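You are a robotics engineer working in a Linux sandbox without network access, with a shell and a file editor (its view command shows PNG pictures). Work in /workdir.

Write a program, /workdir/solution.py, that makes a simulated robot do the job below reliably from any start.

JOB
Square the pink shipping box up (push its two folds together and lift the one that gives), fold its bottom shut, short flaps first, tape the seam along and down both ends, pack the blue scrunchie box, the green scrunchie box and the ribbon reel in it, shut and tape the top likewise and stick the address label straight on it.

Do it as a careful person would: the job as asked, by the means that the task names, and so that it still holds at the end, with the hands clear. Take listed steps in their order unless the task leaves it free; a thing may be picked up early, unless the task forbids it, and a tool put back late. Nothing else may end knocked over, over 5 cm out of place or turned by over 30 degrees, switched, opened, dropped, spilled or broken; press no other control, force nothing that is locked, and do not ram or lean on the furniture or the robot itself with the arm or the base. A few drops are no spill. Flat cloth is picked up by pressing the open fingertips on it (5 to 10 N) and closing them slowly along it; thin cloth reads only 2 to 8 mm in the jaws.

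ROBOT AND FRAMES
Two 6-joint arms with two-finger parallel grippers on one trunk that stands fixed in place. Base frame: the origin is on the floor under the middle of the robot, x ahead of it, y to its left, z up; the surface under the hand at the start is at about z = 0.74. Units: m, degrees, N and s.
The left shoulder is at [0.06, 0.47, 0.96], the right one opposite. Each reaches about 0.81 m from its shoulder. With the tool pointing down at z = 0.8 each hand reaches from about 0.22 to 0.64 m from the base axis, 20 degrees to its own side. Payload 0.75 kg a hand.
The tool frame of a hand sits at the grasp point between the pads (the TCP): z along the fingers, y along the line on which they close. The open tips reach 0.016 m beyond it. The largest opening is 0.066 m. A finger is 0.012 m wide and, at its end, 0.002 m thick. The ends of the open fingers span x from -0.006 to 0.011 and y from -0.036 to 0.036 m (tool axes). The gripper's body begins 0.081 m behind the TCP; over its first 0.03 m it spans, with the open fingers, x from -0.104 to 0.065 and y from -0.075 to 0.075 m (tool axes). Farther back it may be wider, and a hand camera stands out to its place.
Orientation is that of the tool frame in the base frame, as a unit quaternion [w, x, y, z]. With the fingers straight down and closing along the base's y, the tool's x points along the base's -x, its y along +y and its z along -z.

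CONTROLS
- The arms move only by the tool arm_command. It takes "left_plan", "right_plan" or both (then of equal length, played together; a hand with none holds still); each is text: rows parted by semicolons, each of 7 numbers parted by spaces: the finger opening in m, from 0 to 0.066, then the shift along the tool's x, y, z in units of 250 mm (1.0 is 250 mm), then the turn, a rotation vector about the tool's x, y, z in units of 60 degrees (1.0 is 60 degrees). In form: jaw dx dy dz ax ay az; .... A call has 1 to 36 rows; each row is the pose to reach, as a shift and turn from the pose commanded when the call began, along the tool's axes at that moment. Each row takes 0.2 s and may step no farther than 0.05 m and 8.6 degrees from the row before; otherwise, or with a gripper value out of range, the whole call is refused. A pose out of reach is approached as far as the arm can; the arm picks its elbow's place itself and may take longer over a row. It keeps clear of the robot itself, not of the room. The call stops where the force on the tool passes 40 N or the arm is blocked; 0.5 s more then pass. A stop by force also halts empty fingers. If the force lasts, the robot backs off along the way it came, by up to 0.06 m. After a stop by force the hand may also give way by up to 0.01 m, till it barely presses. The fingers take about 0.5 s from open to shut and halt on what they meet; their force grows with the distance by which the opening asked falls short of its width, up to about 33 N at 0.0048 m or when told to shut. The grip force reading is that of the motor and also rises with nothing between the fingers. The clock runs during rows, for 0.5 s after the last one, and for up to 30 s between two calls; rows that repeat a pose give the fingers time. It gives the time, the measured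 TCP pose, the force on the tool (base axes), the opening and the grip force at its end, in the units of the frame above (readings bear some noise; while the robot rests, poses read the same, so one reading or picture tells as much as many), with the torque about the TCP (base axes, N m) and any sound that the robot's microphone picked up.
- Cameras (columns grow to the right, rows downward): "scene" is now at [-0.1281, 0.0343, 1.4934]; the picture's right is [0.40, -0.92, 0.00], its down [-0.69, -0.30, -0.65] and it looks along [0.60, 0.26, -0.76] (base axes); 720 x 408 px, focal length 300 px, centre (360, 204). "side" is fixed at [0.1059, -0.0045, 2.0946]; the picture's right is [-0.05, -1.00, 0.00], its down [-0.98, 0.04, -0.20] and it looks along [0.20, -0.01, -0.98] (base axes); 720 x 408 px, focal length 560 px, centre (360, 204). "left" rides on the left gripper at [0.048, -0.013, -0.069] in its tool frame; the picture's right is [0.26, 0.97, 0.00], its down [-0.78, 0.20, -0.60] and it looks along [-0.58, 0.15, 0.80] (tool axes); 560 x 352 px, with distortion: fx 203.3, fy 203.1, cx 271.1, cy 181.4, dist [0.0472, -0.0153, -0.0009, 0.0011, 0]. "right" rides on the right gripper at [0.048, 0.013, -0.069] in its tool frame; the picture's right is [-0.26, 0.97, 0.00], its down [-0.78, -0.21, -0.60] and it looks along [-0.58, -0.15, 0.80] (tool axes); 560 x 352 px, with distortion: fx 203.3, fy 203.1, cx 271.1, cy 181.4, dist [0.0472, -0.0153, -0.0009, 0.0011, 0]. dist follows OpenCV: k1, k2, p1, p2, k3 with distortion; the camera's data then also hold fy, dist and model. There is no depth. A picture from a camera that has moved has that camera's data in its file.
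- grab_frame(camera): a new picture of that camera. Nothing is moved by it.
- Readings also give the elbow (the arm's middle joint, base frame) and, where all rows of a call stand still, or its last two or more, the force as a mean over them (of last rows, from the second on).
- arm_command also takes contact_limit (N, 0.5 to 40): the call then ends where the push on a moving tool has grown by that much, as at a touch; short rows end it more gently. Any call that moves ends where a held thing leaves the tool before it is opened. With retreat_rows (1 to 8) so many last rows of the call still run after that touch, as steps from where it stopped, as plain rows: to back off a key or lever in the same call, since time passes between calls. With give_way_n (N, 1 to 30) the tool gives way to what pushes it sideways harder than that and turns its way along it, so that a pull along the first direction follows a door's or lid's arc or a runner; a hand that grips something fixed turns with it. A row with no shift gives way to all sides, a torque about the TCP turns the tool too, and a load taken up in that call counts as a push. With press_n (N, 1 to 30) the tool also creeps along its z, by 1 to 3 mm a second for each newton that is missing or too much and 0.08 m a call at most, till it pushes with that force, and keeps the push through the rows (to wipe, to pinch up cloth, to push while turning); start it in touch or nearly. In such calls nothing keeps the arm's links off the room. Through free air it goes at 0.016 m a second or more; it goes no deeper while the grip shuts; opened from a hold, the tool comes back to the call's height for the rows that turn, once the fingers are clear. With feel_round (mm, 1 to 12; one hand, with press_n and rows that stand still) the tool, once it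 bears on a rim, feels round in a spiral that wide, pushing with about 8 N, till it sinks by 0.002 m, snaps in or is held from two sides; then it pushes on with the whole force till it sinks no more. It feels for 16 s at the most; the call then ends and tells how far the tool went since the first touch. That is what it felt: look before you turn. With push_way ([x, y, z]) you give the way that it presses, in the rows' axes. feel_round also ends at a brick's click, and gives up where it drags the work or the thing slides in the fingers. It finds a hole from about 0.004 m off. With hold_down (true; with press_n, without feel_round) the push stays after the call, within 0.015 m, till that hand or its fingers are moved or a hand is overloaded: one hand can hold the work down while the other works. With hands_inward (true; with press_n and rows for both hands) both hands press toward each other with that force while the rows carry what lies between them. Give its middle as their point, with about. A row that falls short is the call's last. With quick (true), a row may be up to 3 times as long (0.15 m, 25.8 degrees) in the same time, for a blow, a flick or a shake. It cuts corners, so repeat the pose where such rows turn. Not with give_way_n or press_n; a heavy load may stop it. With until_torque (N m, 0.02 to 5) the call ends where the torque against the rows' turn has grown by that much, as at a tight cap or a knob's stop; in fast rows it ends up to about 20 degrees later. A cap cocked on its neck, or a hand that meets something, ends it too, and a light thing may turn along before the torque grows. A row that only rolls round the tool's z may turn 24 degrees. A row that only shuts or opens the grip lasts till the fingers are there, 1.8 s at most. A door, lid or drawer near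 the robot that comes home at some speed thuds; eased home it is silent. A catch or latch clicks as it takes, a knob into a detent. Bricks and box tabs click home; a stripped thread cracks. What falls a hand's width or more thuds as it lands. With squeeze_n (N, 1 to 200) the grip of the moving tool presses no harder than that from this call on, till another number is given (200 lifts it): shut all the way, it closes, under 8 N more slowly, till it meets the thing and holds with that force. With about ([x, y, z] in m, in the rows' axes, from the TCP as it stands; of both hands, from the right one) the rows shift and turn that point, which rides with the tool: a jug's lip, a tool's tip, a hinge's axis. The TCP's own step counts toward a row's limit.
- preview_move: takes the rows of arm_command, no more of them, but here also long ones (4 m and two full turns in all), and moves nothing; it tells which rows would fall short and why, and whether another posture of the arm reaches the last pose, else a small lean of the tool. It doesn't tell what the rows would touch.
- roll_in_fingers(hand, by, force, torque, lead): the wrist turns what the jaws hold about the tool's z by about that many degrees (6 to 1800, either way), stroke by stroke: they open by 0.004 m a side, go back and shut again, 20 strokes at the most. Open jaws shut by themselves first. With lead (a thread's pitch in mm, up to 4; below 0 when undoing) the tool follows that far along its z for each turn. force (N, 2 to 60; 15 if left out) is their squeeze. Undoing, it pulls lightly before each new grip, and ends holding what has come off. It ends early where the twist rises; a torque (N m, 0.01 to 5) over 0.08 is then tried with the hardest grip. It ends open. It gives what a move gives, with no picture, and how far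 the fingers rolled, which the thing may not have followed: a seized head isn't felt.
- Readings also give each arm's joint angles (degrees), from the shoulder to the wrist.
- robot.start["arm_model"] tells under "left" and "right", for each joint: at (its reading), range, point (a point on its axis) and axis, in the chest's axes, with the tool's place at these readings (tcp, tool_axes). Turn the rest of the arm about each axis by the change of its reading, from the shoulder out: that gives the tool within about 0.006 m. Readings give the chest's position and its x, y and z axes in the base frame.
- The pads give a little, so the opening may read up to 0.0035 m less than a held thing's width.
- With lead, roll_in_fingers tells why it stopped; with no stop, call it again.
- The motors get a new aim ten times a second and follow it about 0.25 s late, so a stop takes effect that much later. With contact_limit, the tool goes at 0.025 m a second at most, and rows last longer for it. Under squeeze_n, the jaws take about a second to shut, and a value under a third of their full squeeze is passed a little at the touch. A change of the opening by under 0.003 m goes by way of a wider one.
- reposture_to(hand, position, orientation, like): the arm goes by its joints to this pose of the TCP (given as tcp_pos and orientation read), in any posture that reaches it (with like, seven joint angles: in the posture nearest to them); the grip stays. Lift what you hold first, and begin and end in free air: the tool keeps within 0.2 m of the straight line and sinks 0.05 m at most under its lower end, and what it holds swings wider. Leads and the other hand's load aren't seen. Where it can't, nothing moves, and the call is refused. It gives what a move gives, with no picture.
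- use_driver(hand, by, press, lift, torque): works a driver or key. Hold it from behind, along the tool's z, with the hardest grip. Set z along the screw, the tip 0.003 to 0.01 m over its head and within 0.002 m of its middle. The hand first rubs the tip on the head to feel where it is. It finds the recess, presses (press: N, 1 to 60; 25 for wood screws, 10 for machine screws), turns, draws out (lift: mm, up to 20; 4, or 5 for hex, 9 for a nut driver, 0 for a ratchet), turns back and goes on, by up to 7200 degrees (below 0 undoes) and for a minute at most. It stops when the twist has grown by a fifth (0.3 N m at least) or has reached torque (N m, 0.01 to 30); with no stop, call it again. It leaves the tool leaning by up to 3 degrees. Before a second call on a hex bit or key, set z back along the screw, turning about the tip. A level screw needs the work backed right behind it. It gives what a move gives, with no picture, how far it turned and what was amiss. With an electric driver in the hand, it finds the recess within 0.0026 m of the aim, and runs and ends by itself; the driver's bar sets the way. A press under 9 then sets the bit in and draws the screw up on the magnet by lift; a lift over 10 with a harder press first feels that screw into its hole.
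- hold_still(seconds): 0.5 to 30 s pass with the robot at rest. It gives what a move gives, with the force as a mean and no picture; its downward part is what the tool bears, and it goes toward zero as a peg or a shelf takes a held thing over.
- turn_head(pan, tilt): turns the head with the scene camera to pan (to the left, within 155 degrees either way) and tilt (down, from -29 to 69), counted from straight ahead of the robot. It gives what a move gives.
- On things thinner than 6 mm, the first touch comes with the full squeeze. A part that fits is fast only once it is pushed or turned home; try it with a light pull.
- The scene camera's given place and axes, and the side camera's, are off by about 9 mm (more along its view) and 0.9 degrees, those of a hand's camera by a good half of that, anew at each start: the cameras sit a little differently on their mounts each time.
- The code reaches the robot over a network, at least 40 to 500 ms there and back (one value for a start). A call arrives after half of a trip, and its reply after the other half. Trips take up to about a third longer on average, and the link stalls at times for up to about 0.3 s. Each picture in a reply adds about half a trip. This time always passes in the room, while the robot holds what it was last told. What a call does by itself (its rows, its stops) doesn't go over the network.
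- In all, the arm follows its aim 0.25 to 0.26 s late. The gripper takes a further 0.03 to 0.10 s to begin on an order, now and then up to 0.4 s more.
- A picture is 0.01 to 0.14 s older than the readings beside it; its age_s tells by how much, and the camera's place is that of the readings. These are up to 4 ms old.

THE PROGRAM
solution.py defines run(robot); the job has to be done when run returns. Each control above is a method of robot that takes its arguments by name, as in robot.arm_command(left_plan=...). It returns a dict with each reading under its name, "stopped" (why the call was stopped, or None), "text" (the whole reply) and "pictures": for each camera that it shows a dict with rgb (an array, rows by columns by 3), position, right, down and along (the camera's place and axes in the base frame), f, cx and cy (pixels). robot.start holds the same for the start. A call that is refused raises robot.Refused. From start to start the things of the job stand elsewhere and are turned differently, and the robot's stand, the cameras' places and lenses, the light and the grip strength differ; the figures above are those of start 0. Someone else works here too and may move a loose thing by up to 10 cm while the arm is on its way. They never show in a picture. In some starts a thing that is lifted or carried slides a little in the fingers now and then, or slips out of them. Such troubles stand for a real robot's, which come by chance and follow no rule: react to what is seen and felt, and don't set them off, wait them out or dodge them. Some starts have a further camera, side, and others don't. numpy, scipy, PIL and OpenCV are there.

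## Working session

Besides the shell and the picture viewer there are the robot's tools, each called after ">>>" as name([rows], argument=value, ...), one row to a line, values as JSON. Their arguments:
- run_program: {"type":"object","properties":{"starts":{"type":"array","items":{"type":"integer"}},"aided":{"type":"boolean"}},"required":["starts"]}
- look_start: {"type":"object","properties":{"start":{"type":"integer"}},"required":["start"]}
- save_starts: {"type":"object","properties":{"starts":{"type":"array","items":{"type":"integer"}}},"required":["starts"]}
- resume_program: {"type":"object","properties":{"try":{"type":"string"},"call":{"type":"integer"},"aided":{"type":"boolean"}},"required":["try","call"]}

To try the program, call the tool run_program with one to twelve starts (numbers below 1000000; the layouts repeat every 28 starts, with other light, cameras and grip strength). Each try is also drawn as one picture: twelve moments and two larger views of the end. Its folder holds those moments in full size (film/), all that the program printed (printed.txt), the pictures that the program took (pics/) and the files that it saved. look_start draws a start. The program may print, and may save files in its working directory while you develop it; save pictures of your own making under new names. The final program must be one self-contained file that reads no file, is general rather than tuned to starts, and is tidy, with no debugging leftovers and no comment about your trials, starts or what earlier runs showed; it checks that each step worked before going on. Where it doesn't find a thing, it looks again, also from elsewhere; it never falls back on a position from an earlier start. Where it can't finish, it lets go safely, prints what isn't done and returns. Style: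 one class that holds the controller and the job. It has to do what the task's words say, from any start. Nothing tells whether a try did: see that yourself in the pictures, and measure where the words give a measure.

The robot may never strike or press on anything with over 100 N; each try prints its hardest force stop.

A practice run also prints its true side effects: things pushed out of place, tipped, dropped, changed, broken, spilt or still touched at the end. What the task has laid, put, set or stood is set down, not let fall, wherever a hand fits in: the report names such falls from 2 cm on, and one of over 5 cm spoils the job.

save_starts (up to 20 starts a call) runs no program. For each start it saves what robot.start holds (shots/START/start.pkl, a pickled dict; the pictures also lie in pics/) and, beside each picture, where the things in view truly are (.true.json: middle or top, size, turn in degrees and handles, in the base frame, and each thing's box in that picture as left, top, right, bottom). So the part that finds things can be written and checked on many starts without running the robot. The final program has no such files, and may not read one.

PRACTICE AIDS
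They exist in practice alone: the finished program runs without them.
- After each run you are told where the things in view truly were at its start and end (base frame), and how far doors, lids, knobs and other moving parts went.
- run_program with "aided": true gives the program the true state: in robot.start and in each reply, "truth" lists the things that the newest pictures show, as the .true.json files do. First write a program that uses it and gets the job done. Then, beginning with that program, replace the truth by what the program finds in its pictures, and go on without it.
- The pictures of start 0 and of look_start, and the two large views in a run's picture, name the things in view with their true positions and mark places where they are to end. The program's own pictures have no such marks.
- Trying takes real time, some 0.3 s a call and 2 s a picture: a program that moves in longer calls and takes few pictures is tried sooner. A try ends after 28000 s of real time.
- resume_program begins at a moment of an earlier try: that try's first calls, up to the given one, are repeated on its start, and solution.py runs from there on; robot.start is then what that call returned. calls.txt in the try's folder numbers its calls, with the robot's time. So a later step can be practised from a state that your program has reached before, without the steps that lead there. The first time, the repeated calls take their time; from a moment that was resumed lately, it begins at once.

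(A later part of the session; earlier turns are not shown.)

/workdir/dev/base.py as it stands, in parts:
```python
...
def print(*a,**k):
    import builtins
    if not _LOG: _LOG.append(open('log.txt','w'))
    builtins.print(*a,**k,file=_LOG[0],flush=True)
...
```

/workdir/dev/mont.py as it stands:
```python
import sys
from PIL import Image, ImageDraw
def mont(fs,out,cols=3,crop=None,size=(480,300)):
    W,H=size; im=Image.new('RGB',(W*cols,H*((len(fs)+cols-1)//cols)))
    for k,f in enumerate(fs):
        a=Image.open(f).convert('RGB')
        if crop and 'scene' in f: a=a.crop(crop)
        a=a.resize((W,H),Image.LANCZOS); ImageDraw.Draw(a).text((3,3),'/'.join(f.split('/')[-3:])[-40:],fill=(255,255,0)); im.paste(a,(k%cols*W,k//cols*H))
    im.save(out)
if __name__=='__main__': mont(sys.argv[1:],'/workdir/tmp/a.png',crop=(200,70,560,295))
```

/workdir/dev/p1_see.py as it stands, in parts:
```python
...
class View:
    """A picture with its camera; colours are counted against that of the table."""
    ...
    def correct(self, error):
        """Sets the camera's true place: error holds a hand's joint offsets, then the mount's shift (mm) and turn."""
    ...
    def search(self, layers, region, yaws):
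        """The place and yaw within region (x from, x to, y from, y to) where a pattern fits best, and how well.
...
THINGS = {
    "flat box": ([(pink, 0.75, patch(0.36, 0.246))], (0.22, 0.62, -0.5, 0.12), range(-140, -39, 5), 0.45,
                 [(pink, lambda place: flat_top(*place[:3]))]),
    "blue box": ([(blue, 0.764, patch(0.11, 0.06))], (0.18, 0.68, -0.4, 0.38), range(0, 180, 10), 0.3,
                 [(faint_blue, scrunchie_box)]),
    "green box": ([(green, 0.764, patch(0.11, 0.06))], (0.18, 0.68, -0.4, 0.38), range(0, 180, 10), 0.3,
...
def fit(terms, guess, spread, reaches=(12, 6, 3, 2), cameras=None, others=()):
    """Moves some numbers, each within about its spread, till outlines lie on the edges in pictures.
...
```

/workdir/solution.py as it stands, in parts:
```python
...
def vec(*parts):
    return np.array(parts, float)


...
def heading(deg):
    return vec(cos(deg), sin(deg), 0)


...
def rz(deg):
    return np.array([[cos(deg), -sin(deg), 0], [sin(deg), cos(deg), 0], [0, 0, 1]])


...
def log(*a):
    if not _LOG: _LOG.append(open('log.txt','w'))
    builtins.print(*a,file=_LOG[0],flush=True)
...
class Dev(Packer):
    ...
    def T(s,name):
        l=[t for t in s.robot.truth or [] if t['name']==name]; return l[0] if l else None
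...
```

```bash
cd /workdir; for s in 310 319; do echo == $s; cut -c1-230 runs/097_start$s/log.txt; done; cat dev/p5_open.py
```

```text
== 310
== s1 call 39 measuring the table t83
   ERR flat box [-4 5] 0.4 | blue box [-3 3] -0.5 | green box [-3 3] -1.4 | reel [-4 3] 0.0 | gun [0 5] 4.2 | label [-5 3] 0.9
remove blue box [0.309 0.072 94.429] left ((30, 0.023), 0) [0.329 0.127 90.000] t83
remove green box [0.479 -0.090 3.886] right ((30, 0.023), 0) [0.252 0.039 90.000] t108
remove green box [0.252 0.039 90.000] left ((0, 0), 7) [0.252 0.127 90.000] t136
== c call 84 
FAILED #87 t190 the flat box is no longer where it was open_flat:1363
== cx call 90 
FAILED #93 t201 the flat box is no longer where it was open_flat:1363
== cxx call 96 
FAILED #99 t212 the flat box is no longer where it was open_flat:1363
CRASH Failed('the flat box is no longer where it was') open_flat:1363 < logged:2192 < persist:2062 < persist:2197 < do:2201 < main:2235 < run:2231
== 319
== s1 call 39 measuring the table t96
   ERR flat box [4 -11] -0.4 | blue box [10 -9] -2.4 | green box [11 -9] -1.1 | reel [7 -10] 0.0 | gun [5 -10] 2.7 | label [9 -13] -1.2
remove blue box [0.295 -0.005 28.450] left ((30, 0.023), 0) [0.396 0.204 90.000] t96
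remove reel [0.423 0.057 0.000] left ((30, 0.023), 0) [0.264 0.248 0.000] t133
== c call 75 
   #81 pushed t194 short [4 -7 8] [3 -10 -1] BOX [0.351 -0.068 0.742] yaw -74.0 tilt 0 Lw=2.1
   #82 lifted 0.7 t197 short [5 -6 8] [5 -16 0] BOX [0.352 -0.066 0.759] yaw -74.0 tilt 10 Lw=2.1
FAILED #83 t200 the flat box's fold does not give open_flat:1382
== cx call 94 
FAILED #97 t223 the flat box is no longer where it was open_flat:1363
== cxx call 100 
   #106 pushed t240 short [0 -8 8] [4 -10 1] BOX [0.364 -0.092 0.742] yaw -73.0 tilt 0 Lw=2.1
   #107 lifted 0.2 t244 short [0 -7 8] [7 -15 4] BOX [0.364 -0.090 0.761] yaw -72.0 tilt 11 Lw=2.1
FAILED #108 t246 the flat box's fold does not give open_flat:1382
CRASH Failed("the flat box's fold does not give") open_flat:1382 < logged:2192 < persist:2062 < persist:2197 < do:2201 < main:2235 < run:2231

    # ------------------------------------------------------------------ opening the box

    def fold_poses(self, flat, heights, gaps, angle=0.0):
        """Poses of the shut fingers at the flat box's folds, the right one raised on its arc by angle.
        They lean so that a corner of their tips bears on each crease: only there does a push open the box."""
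        e, n = heading(flat[2]), heading(flat[2] + 90)
        c, corner = vec(*flat[:2], TABLE), vec(-0.002, 0, 0.016)
        lean, aside = np.interp(angle, (24, 48), (21, 28)), np.interp(flat[2], (-110, -75), (0.4, 0.1))
        left, right = tool(sin(lean) * e - cos(lean) * UP + aside * n, x=-e), tool(-sin(14) * e - cos(14) * UP, x=e)
        arc = SHORT * ((cos(angle) - 1) * e + sin(angle) * UP)
        return ((c - (0.18 + gaps[0]) * e + (0.011 * sin(lean) + heights[0]) * UP - left @ corner, left),
                (c + (0.18 + gaps[1]) * e + arc + (0.011 * sin(14) + heights[1]) * UP - right @ corner, right))

    def flap_grip(self, place, slant):
        """Pose of the right hand on the upper near flap of the opened box, as it lies, and the pose before that."""
        e, n = heading(place[2]), heading(place[2] + 90)
        p = vec(*place[:2], TABLE + 0.008) + SHORT * (cos(place[3]) * e + sin(place[3]) * UP) - 0.105 * n
        R = tool(cos(28) * heading(place[2] + 90 + slant) - sin(28) * UP, y=UP)
        return (p - 0.036 / cos(slant) * heading(place[2] + 90 + slant) + 0.003 * UP, R), (p, R)

    def flap_slant(self, place):
        """The room for the right hand at the opened box's flap, and the best slant to come in at."""
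        return max((min(self.fits("right", self.flap_grip(place, slant), jaw=0.055, ignore=("flat box", "table")), 0.02)
                    - 1e-4 * abs(slant - 58), slant) for slant in (58, 50, 42))

    def room_to_open(self, flat):
        """The least room that the hands have to open the flat box at this place and to take it up."""
        poses = zip(HANDS, *(self.fold_poses(flat, (0, 0), (gap, gap)) for gap in (0.012, -0.008)))
        room = min(self.fits(hand, way, jaw=0, ignore=("flat box", "table"), stretch=0.57) for hand, *way in poses)
        front = flat[:2] - 0.075 * heading(flat[2])[:2]
        return room if room < -0.01 else min(room, self.flap_slant(vec(*front, flat[2], 27))[0])

    def flat_gap(self, flat):
        """How far the flat box at this place keeps from other things and from the table's ends."""
        rim = [(u, v, 0.0) for u in np.linspace(-0.18, 0.18, 19) for v in np.linspace(-0.123, 0.123, 13)]
        rim = vec(*flat[:2], 0.75) + np.array(rim) @ rz(flat[2]).T
        gaps = [gap_to(wall, rim).min() for name, walls in self.walls.items() if name not in ("flat box", "table") for wall in walls]
        return min(*gaps, self.leaflet + 0.01 - rim[:, 0].max(), flat[0] - self.edges[0] - 0.09)

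    def pressing(self, hand, touch, flat, height):
        """Pose of shut fingers over the flat box; touch says how far along and across it, and with what lean."""
        along, across, lean = touch
        top = np.interp(along, (-0.15, -0.03), (0.7473, 0.7535))
        spot = vec(*flat[:2], top + height + 0.0055 * sin(lean)) + rz(flat[2]) @ vec(along, across, 0)
        home = unit((SHOULDER[hand] - spot) * (1, 1, 0))
        R = tool(-cos(lean) * UP - sin(lean) * home, x=home)
        return spot - R @ TIP, R, 0.0

    def flat_goal(self, yaws):
        """Where to slide the flat box so that both hands can work on it."""
        flat = self.things["flat box"]
        least = min(self.flat_gap(flat), 0.008)

        def merit(goal):
            gaps = [self.flat_gap(flat + part * (goal - flat)) - least for part in (0.3, 0.6)]
            crowding = min(self.flat_gap(goal) - 0.012, 0) + 0.5 * min(*gaps, 0)
            room = np.clip(self.room_to_open(goal), -0.05, 0.02) if crowding > -0.02 else -0.05
            return room + crowding - np.linalg.norm((goal - FLAT_PLACE) * (0.05, 0.05, 0.0004))

        return max((vec(*goal) for goal in product(np.arange(0.35, 0.45, 0.015), np.arange(-0.26, -0.05, 0.015), yaws)), key=merit)

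    def slide_flat(self, touches, goal):
        """Slides the flat box under the fingertips of the hands whose touches (see pressing) are given."""
        def poses(*steps):
            flat = self.things["flat box"]
            return {h: [self.pressing(h, touch, flat + part * (goal - flat), height) for part, height in steps] for h, touch in touches.items()}

        self.jaw.update(dict.fromkeys(touches, 0.0))
        self.bring(**{hand: way[0] for hand, way in poses((0, 0.05)).items()})
        if self.sees_flat(touches):
            self.go(**poses((0, 0.012), (0, -0.004), (0.33, -0.004), (0.67, -0.004), (1, -0.004), (1, 0.05)), speed=0.055)
            self.put_on_map("flat box", goal)
            if len(touches) == 2 and self.sees_flat(touches):
                return
        self.withdraw(*HANDS)
        self.survey("flat box")

    def sees_flat(self, hands):
        """Measures the flat box with these hands' cameras; true if it is about where it was thought to be."""
        was = self.things["flat box"]
        views = [self.look(hand) for hand in hands]
        place, _, agree = fit([(view, *THINGS["flat box"][4][0]) for view in views], was, (0.01, 0.01, 3), (24, 12, 6, 3, 2))
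        if agree.mean() < 0.3 or np.linalg.norm(place[:2] - was[:2]) > 0.03:
            return False
        self.put_on_map("flat box", place)
        return True

    def place_flat(self):
        """Slides the flat box to where it is opened; where the left hand cannot reach it, the right one draws it alone."""
        def within_reach(hand, touches):
            return (touch for touch in touches if self.fits(
                hand, [self.pressing(hand, touch, place, 0) for place in (flat, goal)], jaw=0, ignore=("flat box", "table")) > 0.004)

        for _ in range(5):
            flat = self.things["flat box"]
            goal = self.flat_goal(FLAT_PLACE[2] + vec(0, -7, 7))
            if abs(flat[2] - goal[2]) < 6 and self.room_to_open(flat) > min(0.012, self.room_to_open(goal) - 0.004):
                return
            left = next(within_reach("left", product([-0.15], [0], (10, 20, 30, 40))), None)
            if left:
                self.slide_flat({"left": left, "right": (0.06, 0, 0)}, goal)
            else:
                touches = product(np.arange(-0.12, 0.13, 0.03), (-0.035, 0, 0.035), (0, 20))
                touches = sorted(touches, key=lambda touch: swerve(flat, goal, touch))
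                self.slide_flat({"right": next(within_reach("right", touches), touches[0])}, goal)

    def open_flat(self, attempt):
        """Pushes the flat box's folds together and lifts the one that gives, so far that the box stays open."""
        push, height = ((15, 0.005), (20, 0.0035), (22, 0.006))[attempt % 3]
        self.survey("flat box", *ITEMS, "gun")
        self.clear_table()
        self.place_flat()
        self.save("c")
        self.jaw.update(left=0.0, right=0.0)
        self.bring(*self.fold_poses(self.things["flat box"], (0.05, 0.05), (0.01, 0.01)))
        if not self.sees_flat(HANDS):
            raise Failed("the flat box is no longer where it was")
        flat = self.things["flat box"]
        e = heading(flat[2])
        self.both([self.fold_poses(flat, (over, over), (0.007, 0.009)) for over in (0.015, -0.005)], speed=0.04)
        heights = vec(-0.005, self.short("right")[2] - 0.005 + height)

        def poses(gap, push, angle=0.0):
            left, right = self.fold_poses(flat, heights, (0.007, gap), angle)
            return (*left, 0.0, 0.6 * push * e), (*right, 0.0, -push * e)

        self.both([poses(0.009, 0), poses(0.005, 0)], speed=0.03)
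        heights[1] -= self.short("right")[2]
        self.both([poses(-0.009, 0), poses(-0.009, push)], speed=0.03)
        before = self.span()
        self.note("pushed")
        gave = self.both([poses(-0.009, push, angle) for angle in range(3, 25, 3)], speed=0.02) and 0.005 < before - self.span() < 0.02
        self.note("lifted %.1f" % (1e3 * (before - self.span())))
        if not gave:
            self.both([poses(-0.009, 4), poses(0.009, 0)], speed=0.06)
            raise Failed("the flat box's fold does not give")
        self.both([poses(-0.009, 8, angle) for angle in (33, 48, 60, 68)], speed=0.1)
        self.wait(4)
        self.note("raised")
        p = self.aim("right")[0]
        self.go(left=(None, None, None, FREE), right=[(p + 0.016 * e + 0.006 * UP, None, None, FREE), (p + 0.06 * e + 0.06 * UP,)], speed=0.05)
        self.shift("left", 0.1 * UP - 0.015 * e)
        self.walls["flat box"] = [(*flat, 0.36, 0.246, 0.82)]
        self.park(*HANDS)
        self.box = self.see_box(lying_carton, vec(*(flat[:2] - 0.075 * e[:2]), flat[2], 26), (0.015, 0.015, 4, 8))
        if self.box[3] < 15:
            raise Failed("the box has fallen flat again")

    def stand_up(self, attempt):
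        """Takes the opened box by a bottom flap and stands it on its top flaps."""
        if attempt:
            self.box = self.see_box(lying_carton, self.box, (0.015, 0.015, 4, 4))
        slant = self.flap_slant(self.box)[1]
        before, _ = self.flap_grip(self.box, slant)
        self.jaw["right"] = 0.055
        self.bring(right=(before[0] + 0.06 * UP, before[1]))
        self.box = self.see_box(lying_carton, self.box, (0.01, 0.01, 3, 3), ("scene", "right"))
        before, (p, R) = self.flap_grip(self.box, slant)
        self.go(right=[before, (p, R)], speed=0.06)
        if not self.clasp("right", 0.001, 0.012):
            self.go(right=[(None, None, 0.055)] * 2 + [before], speed=0.06)
            raise Failed("the fingers missed the bottom flap")
        self.note("flap w%.1f" % (1e3 * self.width("right")))
        place = vec(*STANDING_PLACE, self.box[3])
        e, n = heading(place[2]), heading(place[2] + 90)
        down = vec(*place[:2], TABLE + 0.226) + SHORT / 2 * heading(place[2] + place[3])
        hanging = tool(-cos(slant) * UP - sin(slant) * e, y=n)
        self.carry("right", "box", 0.001, [(p + 0.1 * UP,), (p + 0.16 * UP,), (down + 0.035 * UP, hanging)], speed=0.1, turn=25)
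        self.note("hanging")
        self.carry("right", "box", 0.001, [(down - 0.003 * UP,)], speed=0.04)
        self.note("down")
        back = down - 0.06 * hanging[:, 2]
        self.go(right=[(None, None, 0.03)] * 2 + [(back,), (back + 0.05 * UP,)], speed=0.08)
        del self.things["flat box"], self.walls["flat box"]
        self.set_box(place)
        self.park("right")
        self.see_standing(doubt=1.5)
```

```bash
cd /workdir; ls runs/097_start310/view_0[89]* runs/097_start319/view_0[6-9]* runs/097_start319/view_1* | xargs -n1 basename | tr '\n' ' '; echo; ls runs/097_start310/pics | grep png | tail -14 | tr '\n' ' '; echo;  ls runs/097_start319/pics | grep png | tail -24| tr '\n' ' '; sed -n 1,215p dev/p1_see.py
```

```text
view_080_left.pkl view_081_right.pkl view_083_left.pkl view_084_right.pkl view_086_left.pkl view_087_right.pkl view_090_scene.pkl view_092_left.pkl view_093_right.pkl view_096_scene.pkl view_098_left.pkl view_099_right.pkl view_063_left.pkl view_064_right.pkl view_066_left.pkl view_067_right.pkl view_069_scene.pkl view_071_left.pkl view_072_right.pkl view_074_left.pkl view_075_right.pkl view_077_left.pkl view_078_right.pkl view_088_scene.pkl view_090_left.pkl view_091_right.pkl view_093_left.pkl view_094_right.pkl view_096_left.pkl view_097_right.pkl view_100_scene.pkl view_102_left.pkl view_103_right.pkl 
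102_right.png 105_left.png 106_right.png 108_left.png 109_right.png 110_scene.png 112_scene.png 114_left.png 115_right.png 116_scene.png 118_scene.png 120_left.png 121_right.png 122_scene.png 
082_left.png 083_right.png 085_left.png 086_right.png 089_scene.png 091_left.png 092_right.png 095_left.png 096_right.png 098_left.png 099_right.png 106_scene.png 110_scene.png 112_left.png 113_right.png 115_left.png 116_right.png 119_left.png 120_right.png 121_scene.png 123_scene.png 125_left.png 126_right.png 133_scene.png # ---------------------------------------------------------------------- shapes

LONG, SHORT, CARD, FLAP = 0.21, 0.15, 0.0035, 0.075
CORNERS = np.array([[i, j, k] for i in (0, 1) for j in (0, 1) for k in (0, 1)], float)


def block(origin, *edges):
    return origin + CORNERS @ np.array(edges)


def brick(x, y, yaw, length, width, height, foot=TABLE):
    u, v = length * heading(yaw), width * heading(yaw + 90)
    return block(vec(x, y, foot) - u / 2 - v / 2, u, v, height * UP)


def drum(x, y, radius, height, foot=TABLE):
    ring = np.array([vec(x, y, foot) + radius * heading(angle) for angle in range(0, 360, 15)])
    return np.vstack([ring, ring + height * UP])


def carton(front, e, inward, skew, bottom=(0, 0, 0, 0), top=(0, 0, 0, 0)):
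    """The plates of the box. front is the middle of the front wall's inner face, e runs along that wall,
    skew is the angle between the walls; the flaps' angles go front, right, back, left."""
    axis = -np.cross(e, inward)
    side = SHORT * (cos(skew) * e + sin(skew) * inward)
    corners = [front - LONG / 2 * e, front + LONG / 2 * e, front + LONG / 2 * e + side, front - LONG / 2 * e + side]
    plates = []
    for k, start in enumerate(corners):
        run = corners[(k + 1) % 4] - start
        along = unit(run)
        out = np.cross(axis, along)
        half = 0.0445 if k % 2 else 0.048
        plates.append(block(start - half * axis, run, 2 * half * axis, CARD * out))
        for way, angle in ((-axis, bottom[k]), (axis, top[k])):
            plates.append(block(start + half * way + 0.003 * along, run - 0.006 * along,
                                FLAP * (cos(angle) * way - sin(angle) * out), CARD * (sin(angle) * way + cos(angle) * out)))
    return plates


def flat_top(x, y, yaw):
    """The upper layer of the flat box whose middle lies here: the lower one is too dark to count."""
    e, n = heading(yaw), heading(yaw + 90)
    left, crease, right = (vec(x, y, z) + s * e for s, z in ((-0.18, 0.7458), (-0.03, 0.7522), (0.18, 0.7522)))
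    return [block(a + inset * e - half * n, b - a - 2 * inset * e, 2 * half * n, -0.002 * UP)
            for a, b, wall, flaps in ((left, crease, 0.0445, 0.1208), (crease, right, 0.048, 0.123))
            for inset, half in ((0, wall), (0.0035, flaps))]


def lying_carton(place):
    """The opened box on its front wall, whose middle, yaw and skew are given."""
    return carton(vec(*place[:2], TABLE + CARD), heading(place[2]), UP, place[3])


def standing_carton(place, upright, flaps):
    """The box with this middle, yaw and skew, upright on its shut bottom or upside down on its open top;
    flaps are the angles of the upper ones: near, right, far and left."""
    e, n = heading(place[2]), heading(place[2] + 90)
    inward = -n if upright else n
    front = vec(*place[:2], 0.7905 if upright else 0.863) - SHORT / 2 * (cos(place[3]) * e + sin(place[3]) * inward)
    if upright:
        return carton(front, e, inward, place[3], (90,) * 4, flaps[[2, 1, 0, 3]])
    return carton(front, e, inward, place[3], flaps)


def footprint(name, place):
    """Upright blocks (see gap_to) that enclose a thing."""
    parts = {"flat box": [(0, 0, 0.36, 0.246, 0.753)], "reel": [(0, 0, 0.052, 0.052, 0.767)],
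             "label": [(0.052, 0, 0.118, 0.12, 0.816), (0, 0, 0.06, 0.076, 0.817)],
             "gun": [(0.035, 0.008, 0.104, 0.104, 0.798), (-0.089, -0.017, 0.13, 0.026, 0.783), (0.12, -0.03, 0.07, 0.06, 0.798)]}
    return [(*(place[:2] + (rz(place[2]) @ vec(u, v, 0))[:2]), place[2], length, width, top)
            for u, v, length, width, top in parts.get(name, [(0, 0, 0.105, 0.052, 0.774)])]


def item_rim(name, place):
    """Points round an item's foot."""
    _, _, yaw, length, width, _ = footprint(name, place)[0]
    rim = np.array([(u * length, v * width, 0) for u, v in product((-0.5, -0.25, 0, 0.25, 0.5), (-0.5, 0, 0.5))])
    return vec(*place[:2], 0.745) + rim @ rz(yaw).T


def beside_work(points):
    """How far points keep to the left of where the box is worked on."""
    return np.min(points[:, 1] - np.interp(points[:, 0], (0.25, 0.29, 0.4, 0.46, 0.53, 0.55), (0.038, 0.056, 0.056, -0.005, -0.005, -0.3)))


def swerve(flat, goal, spot):
    """How badly the flat box ends up turned if one spot of it is drawn to the goal; it trails best behind the spot."""
    spot, yaw = vec(*spot[:2], 0), flat[2]
    way = vec(*(goal - flat)[:2], 0) + (rz(goal[2]) - rz(yaw)) @ spot
    for _ in range(10):
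        yaw += np.degrees(np.cross(rz(yaw) @ spot, way / 10)[2] / (0.11**2 + spot @ spot))
    return abs(yaw - goal[2]) - 700 * min(way @ rz(yaw) @ spot, 0.06 * np.linalg.norm(way))


def fingertips(p, R):
    """The ends of the open fingers of a tool in this pose."""
    return [p + np.array([(x, side * (0.0325 + y), 0.016 - d) for d in (0, 0.028)
                          for x in (-0.0013 - 0.2 * d, 0.0085 + 0.24 * d) for y in (0, 0.0017 + 0.34 * d)]) @ R.T
            for side in (-1, 1)]


def scrunchie_box(place):
    return [brick(*place[:3], 0.105, 0.052, 0.034)]


def ribbon(place):
    return [drum(*place[:2], 0.0245, 0.025, TABLE + 0.002)]


def label(place):
    return [brick(*place[:3], 0.06, 0.076, 0.0003, 0.8157)]


def bent_label(middle, yaw, near, far):
    """A label that is creased a third of its length from the near edge; both parts rise by the angles given."""
    ahead, aside = heading(yaw), 0.076 * heading(yaw + 90)
    return [block(middle - 0.01 * ahead - aside / 2, aside, length * (cos(angle) * way + sin(angle) * UP), 0.0003 * UP)
            for length, way, angle in ((0.02, -ahead, near), (0.04, ahead, far))]


def gun_handle(place):
    x, y, _ = vec(*place[:2], 0) - 0.089 * heading(place[2]) - 0.017 * heading(place[2] + 90)
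    return [brick(x, y, place[2], 0.128, 0.021, 0.023, 0.7575)]


def gun_roll(place):
    x, y, _ = vec(*place[:2], 0) + 0.035 * heading(place[2]) + 0.008 * heading(place[2] + 90)
    return [drum(x, y, 0.0535, 0.048, 0.745)]


def gun_tape(place):
    """The roll, and the tape from there round the roller."""
    nose = np.vstack([drum(*ROLLER[:2], 0.012, 0.048, 0.745)[::2], drum(0.06, -0.05, 0.0005, 0.048, 0.745)[::12]])
    return [*gun_roll(place), vec(*place[:2], 0) + nose @ rz(place[2]).T]


# ---------------------------------------------------------------------- pictures


def ramp(x, low, high):
    return np.clip((x - low) / (high - low), 0, 1)


def pink(r, b, light):
    return ramp(r, 0.17, 0.3) * ramp(r, 0.95, 0.8) * ramp(b, -0.17, -0.07) * ramp(b, 0.45, 0.33) * ramp(light, 0.1, 0.2)


def blue(r, b, light):
    return ramp(r, -0.3, -0.55) * ramp(b, -0.05, 0.08) * ramp(light, 0.08, 0.16)


def green(r, b, light):
    return ramp(r + b, -0.25, -0.42) * ramp(r, -0.04, -0.12) * ramp(b, -0.08, -0.17) * ramp(light, 0.12, 0.22)


def faint_blue(r, b, light):
    return ramp(r, -0.2, -0.4) * ramp(b, -0.08, 0.03) * ramp(light, 0.08, 0.16)


def faint_green(r, b, light):
    """Green, also where glare washes it out."""
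    return ramp(r + b, -0.1, -0.2) * ramp(r, -0.02, -0.07) * ramp(b, -0.02, -0.06) * ramp(light, 0.12, 0.22)


def purple(r, b, light):
    return ramp(b, 0.2, 0.4) * ramp(r, 0.05, 0.2) * ramp(b - r, -0.05, 0.08) * ramp(light, 0.1, 0.18)


def red(r, b, light):
    return ramp(r, 0.7, 0.95) * ramp(b, -0.45, -0.3) * ramp(b, 0.45, 0.3) * ramp(light, 0.06, 0.12)


def amber(r, b, light):
    return ramp(r, 0.15, 0.3) * ramp(b, -0.35, -0.6) * ramp(light, 0.08, 0.16)


def white(r, b, light):
    return ramp(light, 0.55, 0.8) * ramp(np.hypot(r, b), 0.25, 0.15)


def dark(r, b, light):
    return ramp(light, 0.5, 0.35) * ramp(r, 0.25, 0.1)


class View:
    """A picture with its camera; colours are counted against that of the table."""

    def __init__(self, name, picture, joints=None):
        self.name, self.joints = name, joints
        self.rgb = cv2.GaussianBlur(picture["rgb"].astype(np.float32), (0, 0), 0.6)
        self.given = vec(*picture["position"]), np.column_stack([picture[k] for k in ("right", "down", "along")])
        self.position, self.axes = self.given
        self.focal = vec(picture["f"], picture.get("fy", picture["f"]))
        self.centre = vec(picture["cx"], picture["cy"]) - 0.5
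        self.dist = picture.get("dist", np.zeros(5))
        self.grey = np.full(3, 160.0)

    def correct(self, error):
        """Sets the camera's true place: error holds a hand's joint offsets, then the mount's shift (mm) and turn."""
        position, axes = self.given
        if self.joints is None:
            self.position, self.axes = position + axes @ error[:3] / 1000, axes @ turned(error[3:])
            return
        p, R = forward(self.name, self.joints)
        true_p, true_R = forward(self.name, self.joints + error[:6])
        self.position = true_p + true_R @ (R.T @ (position - p) + error[6:9] / 1000)
        self.axes = true_R @ turned(error[9:]) @ R.T @ axes

    def bend(self, x, y):
        k1, k2, p1, p2, k3 = self.dist
        r2 = np.minimum(x * x + y * y, 3.5)
        return 1 + r2 * (k1 + r2 * (k2 + r2 * k3)), 2 * p1 * x * y + p2 * (r2 + 2 * x * x), p1 * (r2 + 2 * y * y) + 2 * p2 * x * y

    def project(self, points):
        x, y, z = np.moveaxis((points - self.position) @ self.axes, -1, 0)
```

```bash
cd /workdir; sed -n 215,345p dev/p1_see.py; cd dev; R=../runs/097_start310/pics; S=../runs/097_start319/pics; python3 mont.py $R/108_left.png $R/109_right.png $R/110_scene.png $S/098_left.png $S/099_right.png $S/106_scene.png $S/119_left.png $S/120_right.png $S/121_scene.png
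```

```text
        x, y, z = np.moveaxis((points - self.position) @ self.axes, -1, 0)
        x, y = x / np.maximum(z, 1e-4), y / np.maximum(z, 1e-4)
        scale, dx, dy = self.bend(x, y)
        return self.centre + self.focal * np.stack([x * scale + dx, y * scale + dy], -1)

    def rays(self, pixels):
        x0, y0 = x, y = np.moveaxis((pixels - self.centre) / self.focal, -1, 0)
        for _ in range(6):
            scale, dx, dy = self.bend(x, y)
            x, y = (x0 - dx) / scale, (y0 - dy) / scale
        return unit(np.stack([x, y, np.ones_like(x)], -1) @ self.axes.T)

    def shows(self, pixels, margin=1):
        return np.all((pixels >= margin) & (pixels <= vec(*self.rgb.shape[1::-1]) - 1 - margin), axis=-1)

    def colours(self, pixels):
        """Colours at these pixels; black beyond the picture."""
        at = np.moveaxis(pixels, -1, 0)[::-1]
        found = np.stack([map_coordinates(self.rgb[..., k], at, order=1, mode="nearest") for k in range(3)], -1)
        return found * self.shows(pixels)[..., None] / self.grey

    def share(self, hue, points):
        """How much each of these points of the room looks like the hue, 0 to 1."""
        return like(hue, self.colours(self.project(points)))

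    def search(self, layers, region, yaws):
        """The place and yaw within region (x from, x to, y from, y to) where a pattern fits best, and how well.
        Each layer is a hue, a height, and a function that weighs the places along and across the pattern."""
        step, half = 0.004, 55
        xs, ys = (np.arange(low - half * step, high + half * step, step) for low, high in (region[:2], region[2:]))
        grid = np.stack(np.meshgrid(xs, ys, 0, indexing="ij"), -1)[:, :, 0]
        shares = [self.share(hue, grid + level * UP).astype(np.float32) for hue, level, _ in layers]
        around = step * np.stack(np.meshgrid(*[np.arange(-half, half + 1)] * 2, 0, indexing="ij"), -1)[:, :, 0]
        best = (-1.0, None)
        for yaw in yaws:
            score = 0
            for share, (_, _, pattern) in zip(shares, layers):
                weights = pattern(around @ heading(yaw), around @ heading(yaw + 90))
                score = score + cv2.filter2D(share, -1, weights.astype(np.float32))[half:-half, half:-half]
            i, j = np.unravel_index(np.argmax(score), score.shape)
            if score[i, j] > best[0]:
                best = float(score[i, j]), vec(xs[i + half], ys[j + half], yaw)
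        return best[1], best[0] / len(layers)

    def table_edges(self):
        """The x of the table's near edge, or of where the robot hides it, and the y of its left edge."""
        xs, ys = np.arange(0.16, 0.47, 0.004), np.arange(0.08, 0.42, 0.004)
        colours = self.colours(self.project(np.stack(np.meshgrid(xs, ys, TABLE, indexing="ij"), -1)[:, :, 0]))
        bare = like(lambda r, b, light: (np.hypot(r, b) < 0.13) & (light > 0.42), colours)
        left = ys[np.flatnonzero(bare.mean(0) > 0.15).max(initial=0)]
        return xs[np.argmax(bare[:, ys <= left].mean(1) > 0.2)], left

    def table_grey(self):
        """The colour of the bare table in this picture."""
        spots = np.stack(np.meshgrid(np.arange(0.26, 0.6, 0.008), np.arange(-0.5, 0.3, 0.008), TABLE), -1).reshape(-1, 3)
        found = self.colours(self.project(spots)) * self.grey + 4
        found = found[found.min(1) > 0.6 * np.percentile(found.min(1), 95)]
        tints = np.log(found[:, [0, 2]] / found[:, 1:2])
        middle = np.zeros(2)
        for radius in (0.22, 0.15, 0.1, 0.06):
            near = np.linalg.norm(tints - middle, axis=1) < radius
            middle = np.median(tints[near], axis=0) if near.any() else middle
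        return found[near] - 4

    def outline(self, solids, others=(), spacing=3.0, clear=3.5):
        """Points on the outline of convex solids against the background, each as two corners' numbers and the
        fraction between them, with its pixel and the outward direction there; others may stand in the way."""
        cones, samples, first = [], [], 0
        for number, solid in enumerate([*solids, *others]):
            rays = solid - self.position
            frame = tool(unit(rays).sum(0), x=self.axes[:, 0] + 0.37 * self.axes[:, 1])
            local = rays @ frame
            hull = cv2.convexHull((1e3 * local[:, :2] / np.maximum(local[:, 2:], 1e-4)).astype(np.float32), returnPoints=False)[:, 0]
            a, b = hull, np.roll(hull, -1)
            walls = unit(np.cross(rays[a], rays[b]))
            cones.append(walls * np.sign(walls @ frame[:, 2])[:, None])
            if number < len(solids):
                counts = np.rint(np.linalg.norm(unit(rays[a]) - unit(rays[b]), axis=1) * self.focal[0] / spacing + 0.3)
                samples += [(first + i, first + j, (k + 0.5) / count, *wall)
                            for i, j, count, wall in zip(a, b, counts.astype(int), cones[-1]) for k in range(count)]
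                first += len(solid)
        samples = np.array(samples).reshape(-1, 6)
        points = on_edges(solids, samples)
        pixels = self.project(points)
        corners = np.vstack(solids)
        run = self.project(points + 1e-4 * unit(corners[samples[:, 1].astype(int)] - corners[samples[:, 0].astype(int)])) - pixels
        outward = unit(run[:, ::-1] * (1, -1) + 1e-12)
        outward *= np.sign(((self.project(points - 1e-4 * samples[:, 3:]) - pixels) * outward).sum(1))[:, None]

        def covered(step, which):
            rays = self.rays(pixels + step * outward)
            return np.any([np.all(rays @ walls.T > 0, axis=1) for walls in which], axis=0)

        free = self.shows(pixels, 5) & (unit(points - self.position) @ self.axes[:, 2] > 0.5)
        free &= ~covered(0.15, cones) & ~covered(clear, cones) & covered(-2.5, cones[:len(solids)])
        return samples[free, :3], pixels[free], outward[free]

    def edges(self, hue, solids, reach, others=()):
        """Looks across the solids' outline, up to reach pixels away, for where the hue ends.
        Gives the outline's points for which it is found, the pixels there, the directions, and how many lay open to view."""
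        samples, pixels, outward = self.outline(solids, others)
        steps = np.arange(-reach - 4, reach + 4.1, 0.5)
        lines = pixels[:, None] + steps[:, None] * outward[:, None]
        colours = self.colours(lines)
        shares = like(hue, colours)
        count = len(steps) - 16
        inner = sum(shares[:, k:k + count] for k in range(2, 7)) / 5
        outer = sum(shares[:, k:k + count] for k in range(10, 15)) / 5
        score = inner - outer + 0.2 * (shares[:, 7:7 + count] - shares[:, 9:9 + count])
        best = np.argmax(score - 0.15 * np.abs(steps[8:-8]) / reach, axis=1)
        rows = np.arange(len(best))
        window = colours[rows[:, None], best[:, None] + np.arange(17)]
        inside, outside = window[:, :4].mean(1), window[:, -4:].mean(1)
        good = (inner - outer)[rows, best] > 0.6
        good &= self.shows(lines[rows, best + 16]) & (outside.mean(1) > {white: -1, faint_blue: 0.15, faint_green: 0.15, purple: 0.15}.get(hue, 0.4))
        across = inside - outside if hue in (white, dark) else np.cross(np.cross(outside, inside), outside)
        mix = ((window - outside[:, None]) * across[:, None]).sum(2) / (((inside - outside) * across).sum(1)[:, None] + 1e-9)
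        shift = 0.5 * (np.clip(mix[:, 3:14], -0.2, 1.2).sum(1) - 5.5)
        found = pixels + (steps[best + 8] + shift)[:, None] * outward
        middle = len(steps) // 2
        hidden = colours[:, middle - 8:middle + 9].mean(2).min(1) < 0.3
        tried = len(good) if hue in (white, dark) else max((good | ~hidden).sum(), 0.25 * len(good))
        return samples[good], found[good], outward[good], tried


def like(hue, colours):
    c = colours + 0.025
    return hue(np.log(c[..., 0] / c[..., 1]), np.log(c[..., 2] / c[..., 1]), colours.mean(-1))


def patch(length, width, ahead=0.0, aside=0.0, inner=1.0, outer=-1.0):
```

View /workdir/tmp/a.png

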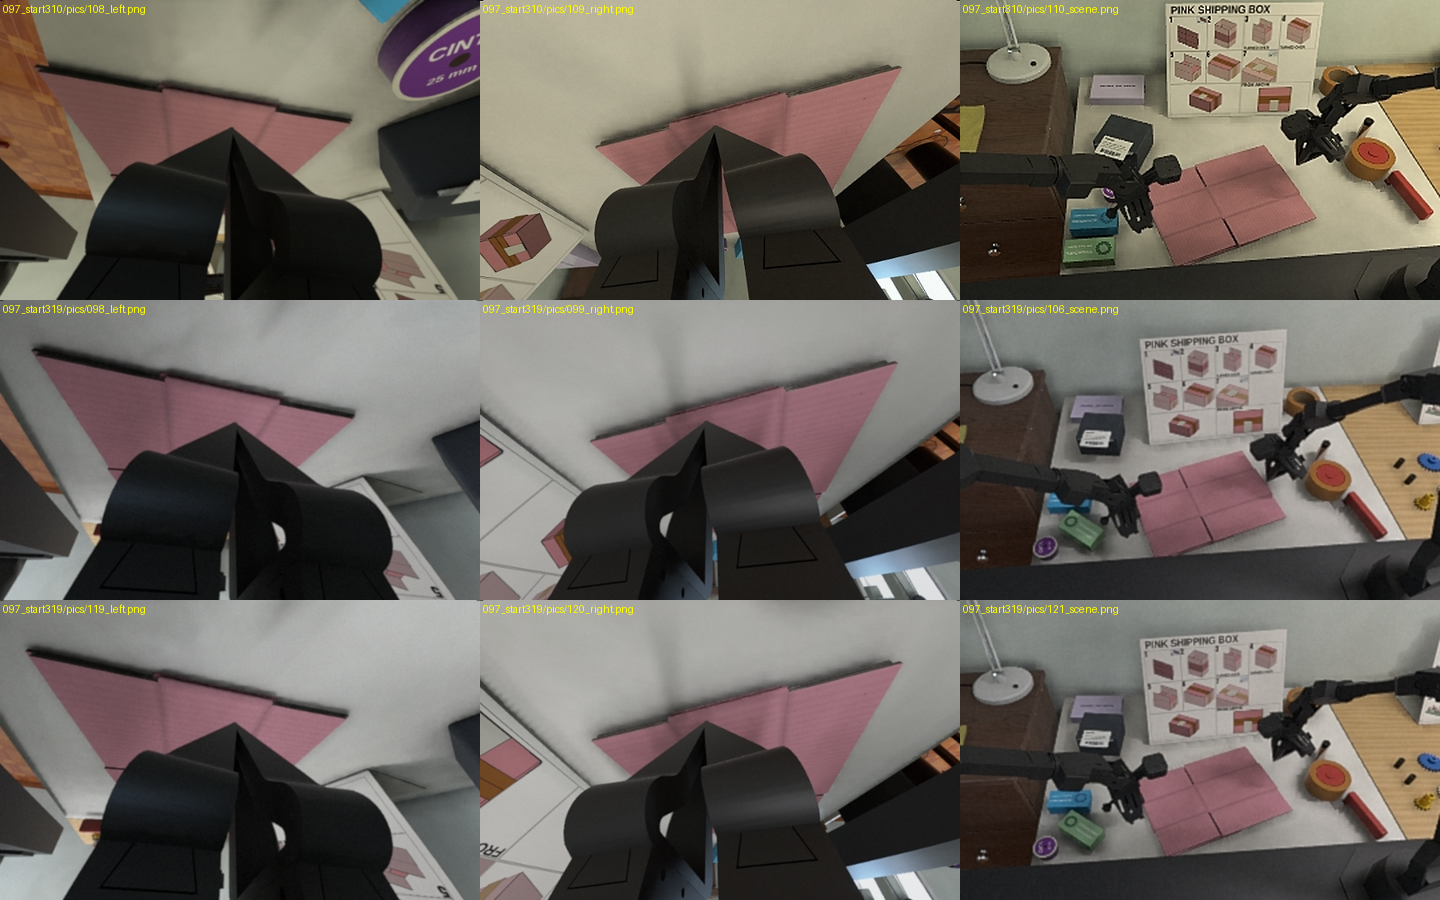

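```bash
cd /workdir; sed -n 345,421p dev/p1_see.py; cat > tmp/sf.py <<'E'
import pickle,glob,sys,re,numpy as np,importlib.util,cv2
sp=importlib.util.spec_from_file_location('S','/workdir/solution.py'); S=importlib.util.module_from_spec(sp); sp.loader.exec_module(S)
np.set_printoptions(precision=1,suppress=True,linewidth=200)
def load(f):
    d=pickle.load(open(f,'rb')); v=S.View(d['name'],d['pic'],d['joints']); v.correct(d['error']); v.grey=d['grey']; return v,d
def truth(d):
    t=d['known']['pink shipping box']; return S.vec(*(S.vec(*t['centre'][:2])+0.075*S.heading(t['yaw'])[:2]),t['yaw']),t['t']
def pairs(run):
    L=open(run+'/log.txt').read()
    for n in re.findall(r'== cx* call (\d+)',L):
        n=int(n); f=[run+'/view_%03d_left.pkl'%(n+2),run+'/view_%03d_right.pkl'%(n+3)]
        if all(map(glob.glob,f)): yield n,[load(x) for x in f]
if __name__=='__main__':
  for run in sorted(glob.glob('/workdir/runs/097_start*')):
    for n,V in pairs(run):
        was=V[0][1]['things']['flat box']; T,t=truth(V[1][1])
        x,sd,ag=S.fit([(v,*S.THINGS['flat box'][4][0]) for v,_ in V],was,(0.01,0.01,3),(24,12,6,3,2))
        F=S.rz(T[2])[:2,:2].T
        print(run[-3:],n,'was',1e3*F@(was-T)[:2],'%.1f'%(was-T)[2],'fit',1e3*F@(x-T)[:2],'%.1f'%(x-T)[2],'sd',1e3*sd[:2],'ag',100*ag, re.search(r'ERR flat box ([^|]*)',open(run+'/log.txt').read())[1])
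E
python3 tmp/sf.py; grep -h "pushed\|lifted.*BOX" runs/097_start*/log.txt | cut -c1-130
```

```text
def patch(length, width, ahead=0.0, aside=0.0, inner=1.0, outer=-1.0):
    """A pattern for View.search: a rectangle, and a border of 0.02 m round it."""
    def weights(u, v):
        beyond = np.maximum(np.abs(u - ahead) - length / 2, np.abs(v - aside) - width / 2)
        inside, border = beyond < 0, (beyond > 0.003) & (beyond < 0.023)
        return inner * inside / inside.sum() + outer * border / border.sum()
    return weights


ITEMS = ("blue box", "green box", "reel")
PACKING = (30, 0.023)  # a hand's lean on an item, and how far off the middle it holds it
HOLDS = (PACKING, (15, 0.012), (0, 0), (44, 0.023), (30, 0.04))
FLAT_PLACE = np.array([0.395, -0.18, -79.0])  # the best place to open the box
STANDING_PLACE = np.array([0.38, -0.13, -75.0])
SQUARE_PLACE = np.array([0.355, -0.105, -58.0])
TAPING_PLACE = np.array([0.35, -0.195, -66.0])
PACKING_PLACE = np.array([0.335, -0.075, -90.0])
END = LONG / 2 + CARD  # from the box's middle to the outside of an end wall
GUN_GRIP = np.array([-0.045, -0.017, 0.766])  # the TCP's place on a gun that lies at the origin
GUN_PLACE = np.array([0.43, -0.5, 10.0])  # where it is easily taken
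GUN_PITCH = 55  # how steeply the fingers point down there
ROLLER = np.array([0.141, -0.051, 0.769])  # the middle of its roller
PUSH = 9  # how hard the roller is to press (N)
PINCH = (0.014, 0.014)  # how far before and beside its middle the fingertips hold the label
# For each thing: how to search for it (layers, region, yaws, least score) and the parts to fit.
THINGS = {
    "flat box": ([(pink, 0.75, patch(0.36, 0.246))], (0.22, 0.62, -0.5, 0.12), range(-140, -39, 5), 0.45,
                 [(pink, lambda place: flat_top(*place[:3]))]),
    "blue box": ([(blue, 0.764, patch(0.11, 0.06))], (0.18, 0.68, -0.4, 0.38), range(0, 180, 10), 0.3,
                 [(faint_blue, scrunchie_box)]),
    "green box": ([(green, 0.764, patch(0.11, 0.06))], (0.18, 0.68, -0.4, 0.38), range(0, 180, 10), 0.3,
                  [(faint_green, scrunchie_box)]),
    "reel": ([(purple, 0.76, patch(0.05, 0.05))], (0.18, 0.68, -0.4, 0.38), [0], 0.25, [(purple, ribbon)]),
    "gun": ([(red, 0.775, patch(0.13, 0.026, -0.089, -0.017)), (red, 0.795, patch(0.055, 0.055, 0.035, 0.008)),
             (amber, 0.793, patch(0.06, 0.06, 0.035, 0.008, -0.5, 1))], (0.22, 0.72, -0.78, -0.2), range(-180, 180, 5), 0.3,
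            [(red, gun_handle), (amber, gun_roll)]),
    "label": ([(white, 0.816, patch(0.06, 0.076)), (dark, 0.816, patch(0.06, 0.076, 0, 0, 0, 1)),
               (dark, 0.815, patch(0.05, 0.1, 0.07, 0, 1, 0))], (0.3, 0.7, -0.1, 0.33), range(-50, 55, 5), 0.45, [(white, label)]),
}


def on_edges(solids, samples):
    corners = np.vstack(solids)
    a, b = corners[samples[:, 0].astype(int)], corners[samples[:, 1].astype(int)]
    return a + samples[:, 2:3] * (b - a)


def fit(terms, guess, spread, reaches=(12, 6, 3, 2), cameras=None, others=()):
    """Moves some numbers, each within about its spread, till outlines lie on the edges in pictures.
    Each term is a view, a hue and a function that makes solids of the numbers; cameras, if given, sets the views'
    cameras from them. Gives the numbers, their uncertainty, and for each term the share of its outline that agrees."""
    guess, spread = np.asarray(guess, float), np.asarray(spread, float)
    x = np.zeros(len(guess))

    def solids(x):
        if cameras:
            cameras(guess + x * spread)
        made = {shape: shape(guess + x * spread) for shape in {term[2] for term in terms}}
        return [made[term[2]] for term in terms]

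    def misses(x):
        return [((term[0].project(on_edges(shape, samples)) - found) * outward).sum(1)
                for term, shape, (samples, found, outward, _) in zip(terms, solids(x), seen)]

    for reach in reaches:
        seen = [view.edges(hue, shape, reach, others) for (view, hue, _), shape in zip(terms, solids(x))]
        for step in range(4):
            miss = np.concatenate(misses(x))
            if step % 2 == 0:
                slope = np.column_stack([(np.concatenate(misses(x + 1e-3 * d)) - miss) / 1e-3 for d in np.eye(len(x))])
            weight = 0.25 / (max(0.6, reach / (2 + step))**2 + miss**2)
            normal = slope.T @ (slope * weight[:, None]) + np.eye(len(x))
            x = x - np.linalg.solve(normal, slope.T @ (weight * miss) + x)
    agree = np.array([(np.abs(miss) < 1.3).sum() / max(edges[3], 8) for miss, edges in zip(misses(x), seen)])
    return guess + x * spread, spread * np.sqrt(np.diag(np.linalg.inv(normal))), agree


198 83 was [-4.7 -1. ] 0.5 fit [-4.8 -2.5] 0.2 sd [0.2 0.2] ag [23.2 42.5] [-4 4] 0.4 
280 47 was [-5.4  7.2] 0.1 fit [-0.8  6.9] 0.5 sd [0.1 0.2] ag [28.7 44.1] [6 6] 0.7 
310 84 was [-5.  -0.6] -0.0 fit [-4.6 -3.1] -0.7 sd [0.2 0.2] ag [15.3 38.8] [-4 5] 0.4 
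310 90 was [-3.9 -2.8] 0.3 fit [-3.  -2.5] -1.0 sd [0.3 0.2] ag [19.1 34.5] [-4 5] 0.4 
310 96 was [-4.  -2.8] 0.2 fit [-3.6 -2.9] -0.7 sd [0.2 0.3] ag [13.6 34.8] [-4 5] 0.4 
317 62 was [ 0.9 -4.9] -0.3 fit [-0.5 -7.1] -0.4 sd [0.2 0.1] ag [64.  47.9] [-7 -2] -0.0 
319 75 was [10.7  8.5] 0.2 fit [15.2  4.4] -1.4 sd [0.2 0.3] ag [18.5 43.6] [4 -11] -0.4 
319 94 was [10.5  6.2] -0.6 fit [15.   2.1] -1.9 sd [0.2 0.2] ag [16.3 42.9] [4 -11] -0.4 
319 100 was [11.5  1. ] -0.6 fit [14.4  2.1] -1.9 sd [0.2 0.3] ag [21.4 40.9] [4 -11] -0.4 
320 68 was [-4.2 -2.6] 0.3 fit [-4.6 -2.9] 0.1 sd [0.2 0.1] ag [96.2 24.5] [-3 1] 0.3 
323 76 was [-2.1  5. ] -0.1 fit [-1.4  3.3] -0.4 sd [0.1 0.2] ag [59.5 47.1] [1 2] 0.3 
324 98 was [-5.7 -2.8] -0.2 fit [-4.5 -5.7] -0.3 sd [0.2 0.2] ag [32.4 45.7] [-6 3] 0.7 
325 71 was [-2.4  2.6] 0.0 fit [-0.3  0.4] -0.3 sd [0.2 0.2] ag [25.8 35.9] [1 2] 0.7 
326 68 was [-2.8  1.5] -0.1 fit [-3.1  1. ] -0.1 sd [0.2 0.1] ag [46.9 55.6] [1 2] 0.8 
327 77 was [-4.4  2.1] 0.9 fit [-3.3  1.2] 0.4 sd [0.2 0.2] ag [74.1 46.4] [-1 3] 0.3 
328 79 was [ 1.9 -1.7] -1.1 fit [ 0.1 -0.1] -0.4 sd [0.1 0.2] ag [67.2 26.6] [-2 -2] -0.5 
   #89 pushed t186 short [1 -3 4] [-0 -4 -1] BOX [0.405 -0.140 0.745] yaw -82.0 tilt 2 Lw=2
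   #90 lifted 9.3 t190 short [1 -3 4] [3 -0 8] BOX [0.406 -0.141 0.745] yaw -81.0 tilt 2 Lw=30.1
   #53 pushed t127 short [0 -1 5] [4 -2 2] BOX [0.368 -0.071 0.742] yaw -80.0 tilt 0 Lw=2.3
   #54 lifted 10.7 t130 short [1 -1 5] [1 2 6] BOX [0.368 -0.072 0.742] yaw -80.0 tilt 0 Lw=29.2
   #68 pushed t160 short [1 -1 5] [-1 -3 0] BOX [0.378 -0.059 0.742] yaw -75.0 tilt 0 Lw=2
   #69 lifted 10.5 t164 short [2 -3 5] [3 1 7] BOX [0.380 -0.061 0.742] yaw -75.0 tilt 0 Lw=29.2
   #81 pushed t194 short [4 -7 8] [3 -10 -1] BOX [0.351 -0.068 0.742] yaw -74.0 tilt 0 Lw=2.1
   #82 lifted 0.7 t197 short [5 -6 8] [5 -16 0] BOX [0.352 -0.066 0.759] yaw -74.0 tilt 10 Lw=2.1
   #106 pushed t240 short [0 -8 8] [4 -10 1] BOX [0.364 -0.092 0.742] yaw -73.0 tilt 0 Lw=2.1
   #107 lifted 0.2 t244 short [0 -7 8] [7 -15 4] BOX [0.364 -0.090 0.761] yaw -72.0 tilt 11 Lw=2.1
   #74 pushed t163 short [2 -3 6] [3 -5 0] BOX [0.396 -0.117 0.742] yaw -78.0 tilt 0 Lw=2.1
   #75 lifted 10.1 t167 short [3 -3 6] [2 -2 6] BOX [0.396 -0.118 0.742] yaw -78.0 tilt 0 Lw=28.9
   #82 pushed t198 short [4 -2 7] [2 -5 1] BOX [0.397 -0.113 0.742] yaw -79.0 tilt 0 Lb=0.2 Lw=2
   #83 lifted 10.4 t202 short [4 -2 7] [3 -1 6] BOX [0.397 -0.113 0.742] yaw -79.0 tilt 0 Lb=0.2 Lw=28.4
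   #104 pushed t239 short [3 -3 5] [1 -5 0] BOX [0.372 -0.116 0.742] yaw -80.0 tilt 0 Lw=2
   #105 lifted 10.0 t243 short [3 -4 5] [1 -2 5] BOX [0.372 -0.117 0.742] yaw -80.0 tilt 0 Lw=28.1
   #77 pushed t176 short [2 0 5] [4 -1 0] BOX [0.401 -0.059 0.742] yaw -82.0 tilt 0 Lw=2
   #78 lifted 9.6 t180 short [3 -0 5] [3 2 4] BOX [0.401 -0.060 0.742] yaw -83.0 tilt 0 Lw=28.1
   #74 pushed t181 short [2 -4 7] [2 -6 1] BOX [0.335 -0.128 0.742] yaw -73.0 tilt 0 Lw=2.8
   #75 lifted 11.5 t185 short [2 -4 7] [6 1 8] BOX [0.337 -0.129 0.742] yaw -72.0 tilt 0 Lw=30.1
   #83 pushed t219 short [3 -1 6] [2 -3 1] BOX [0.343 -0.089 0.742] yaw -75.0 tilt 0 Lw=2
   #84 lifted 10.1 t223 short [4 -1 6] [3 0 5] BOX [0.343 -0.090 0.742] yaw -75.0 tilt 0 Lw=28
   #85 pushed t188 short [1 -1 5] [4 -4 1] BOX [0.380 -0.045 0.742] yaw -77.0 tilt 0 Lw=2
   #86 lifted 9.6 t192 short [2 -2 6] [3 -1 5] BOX [0.380 -0.047 0.742] yaw -77.0 tilt 0 Lw=28.1
```

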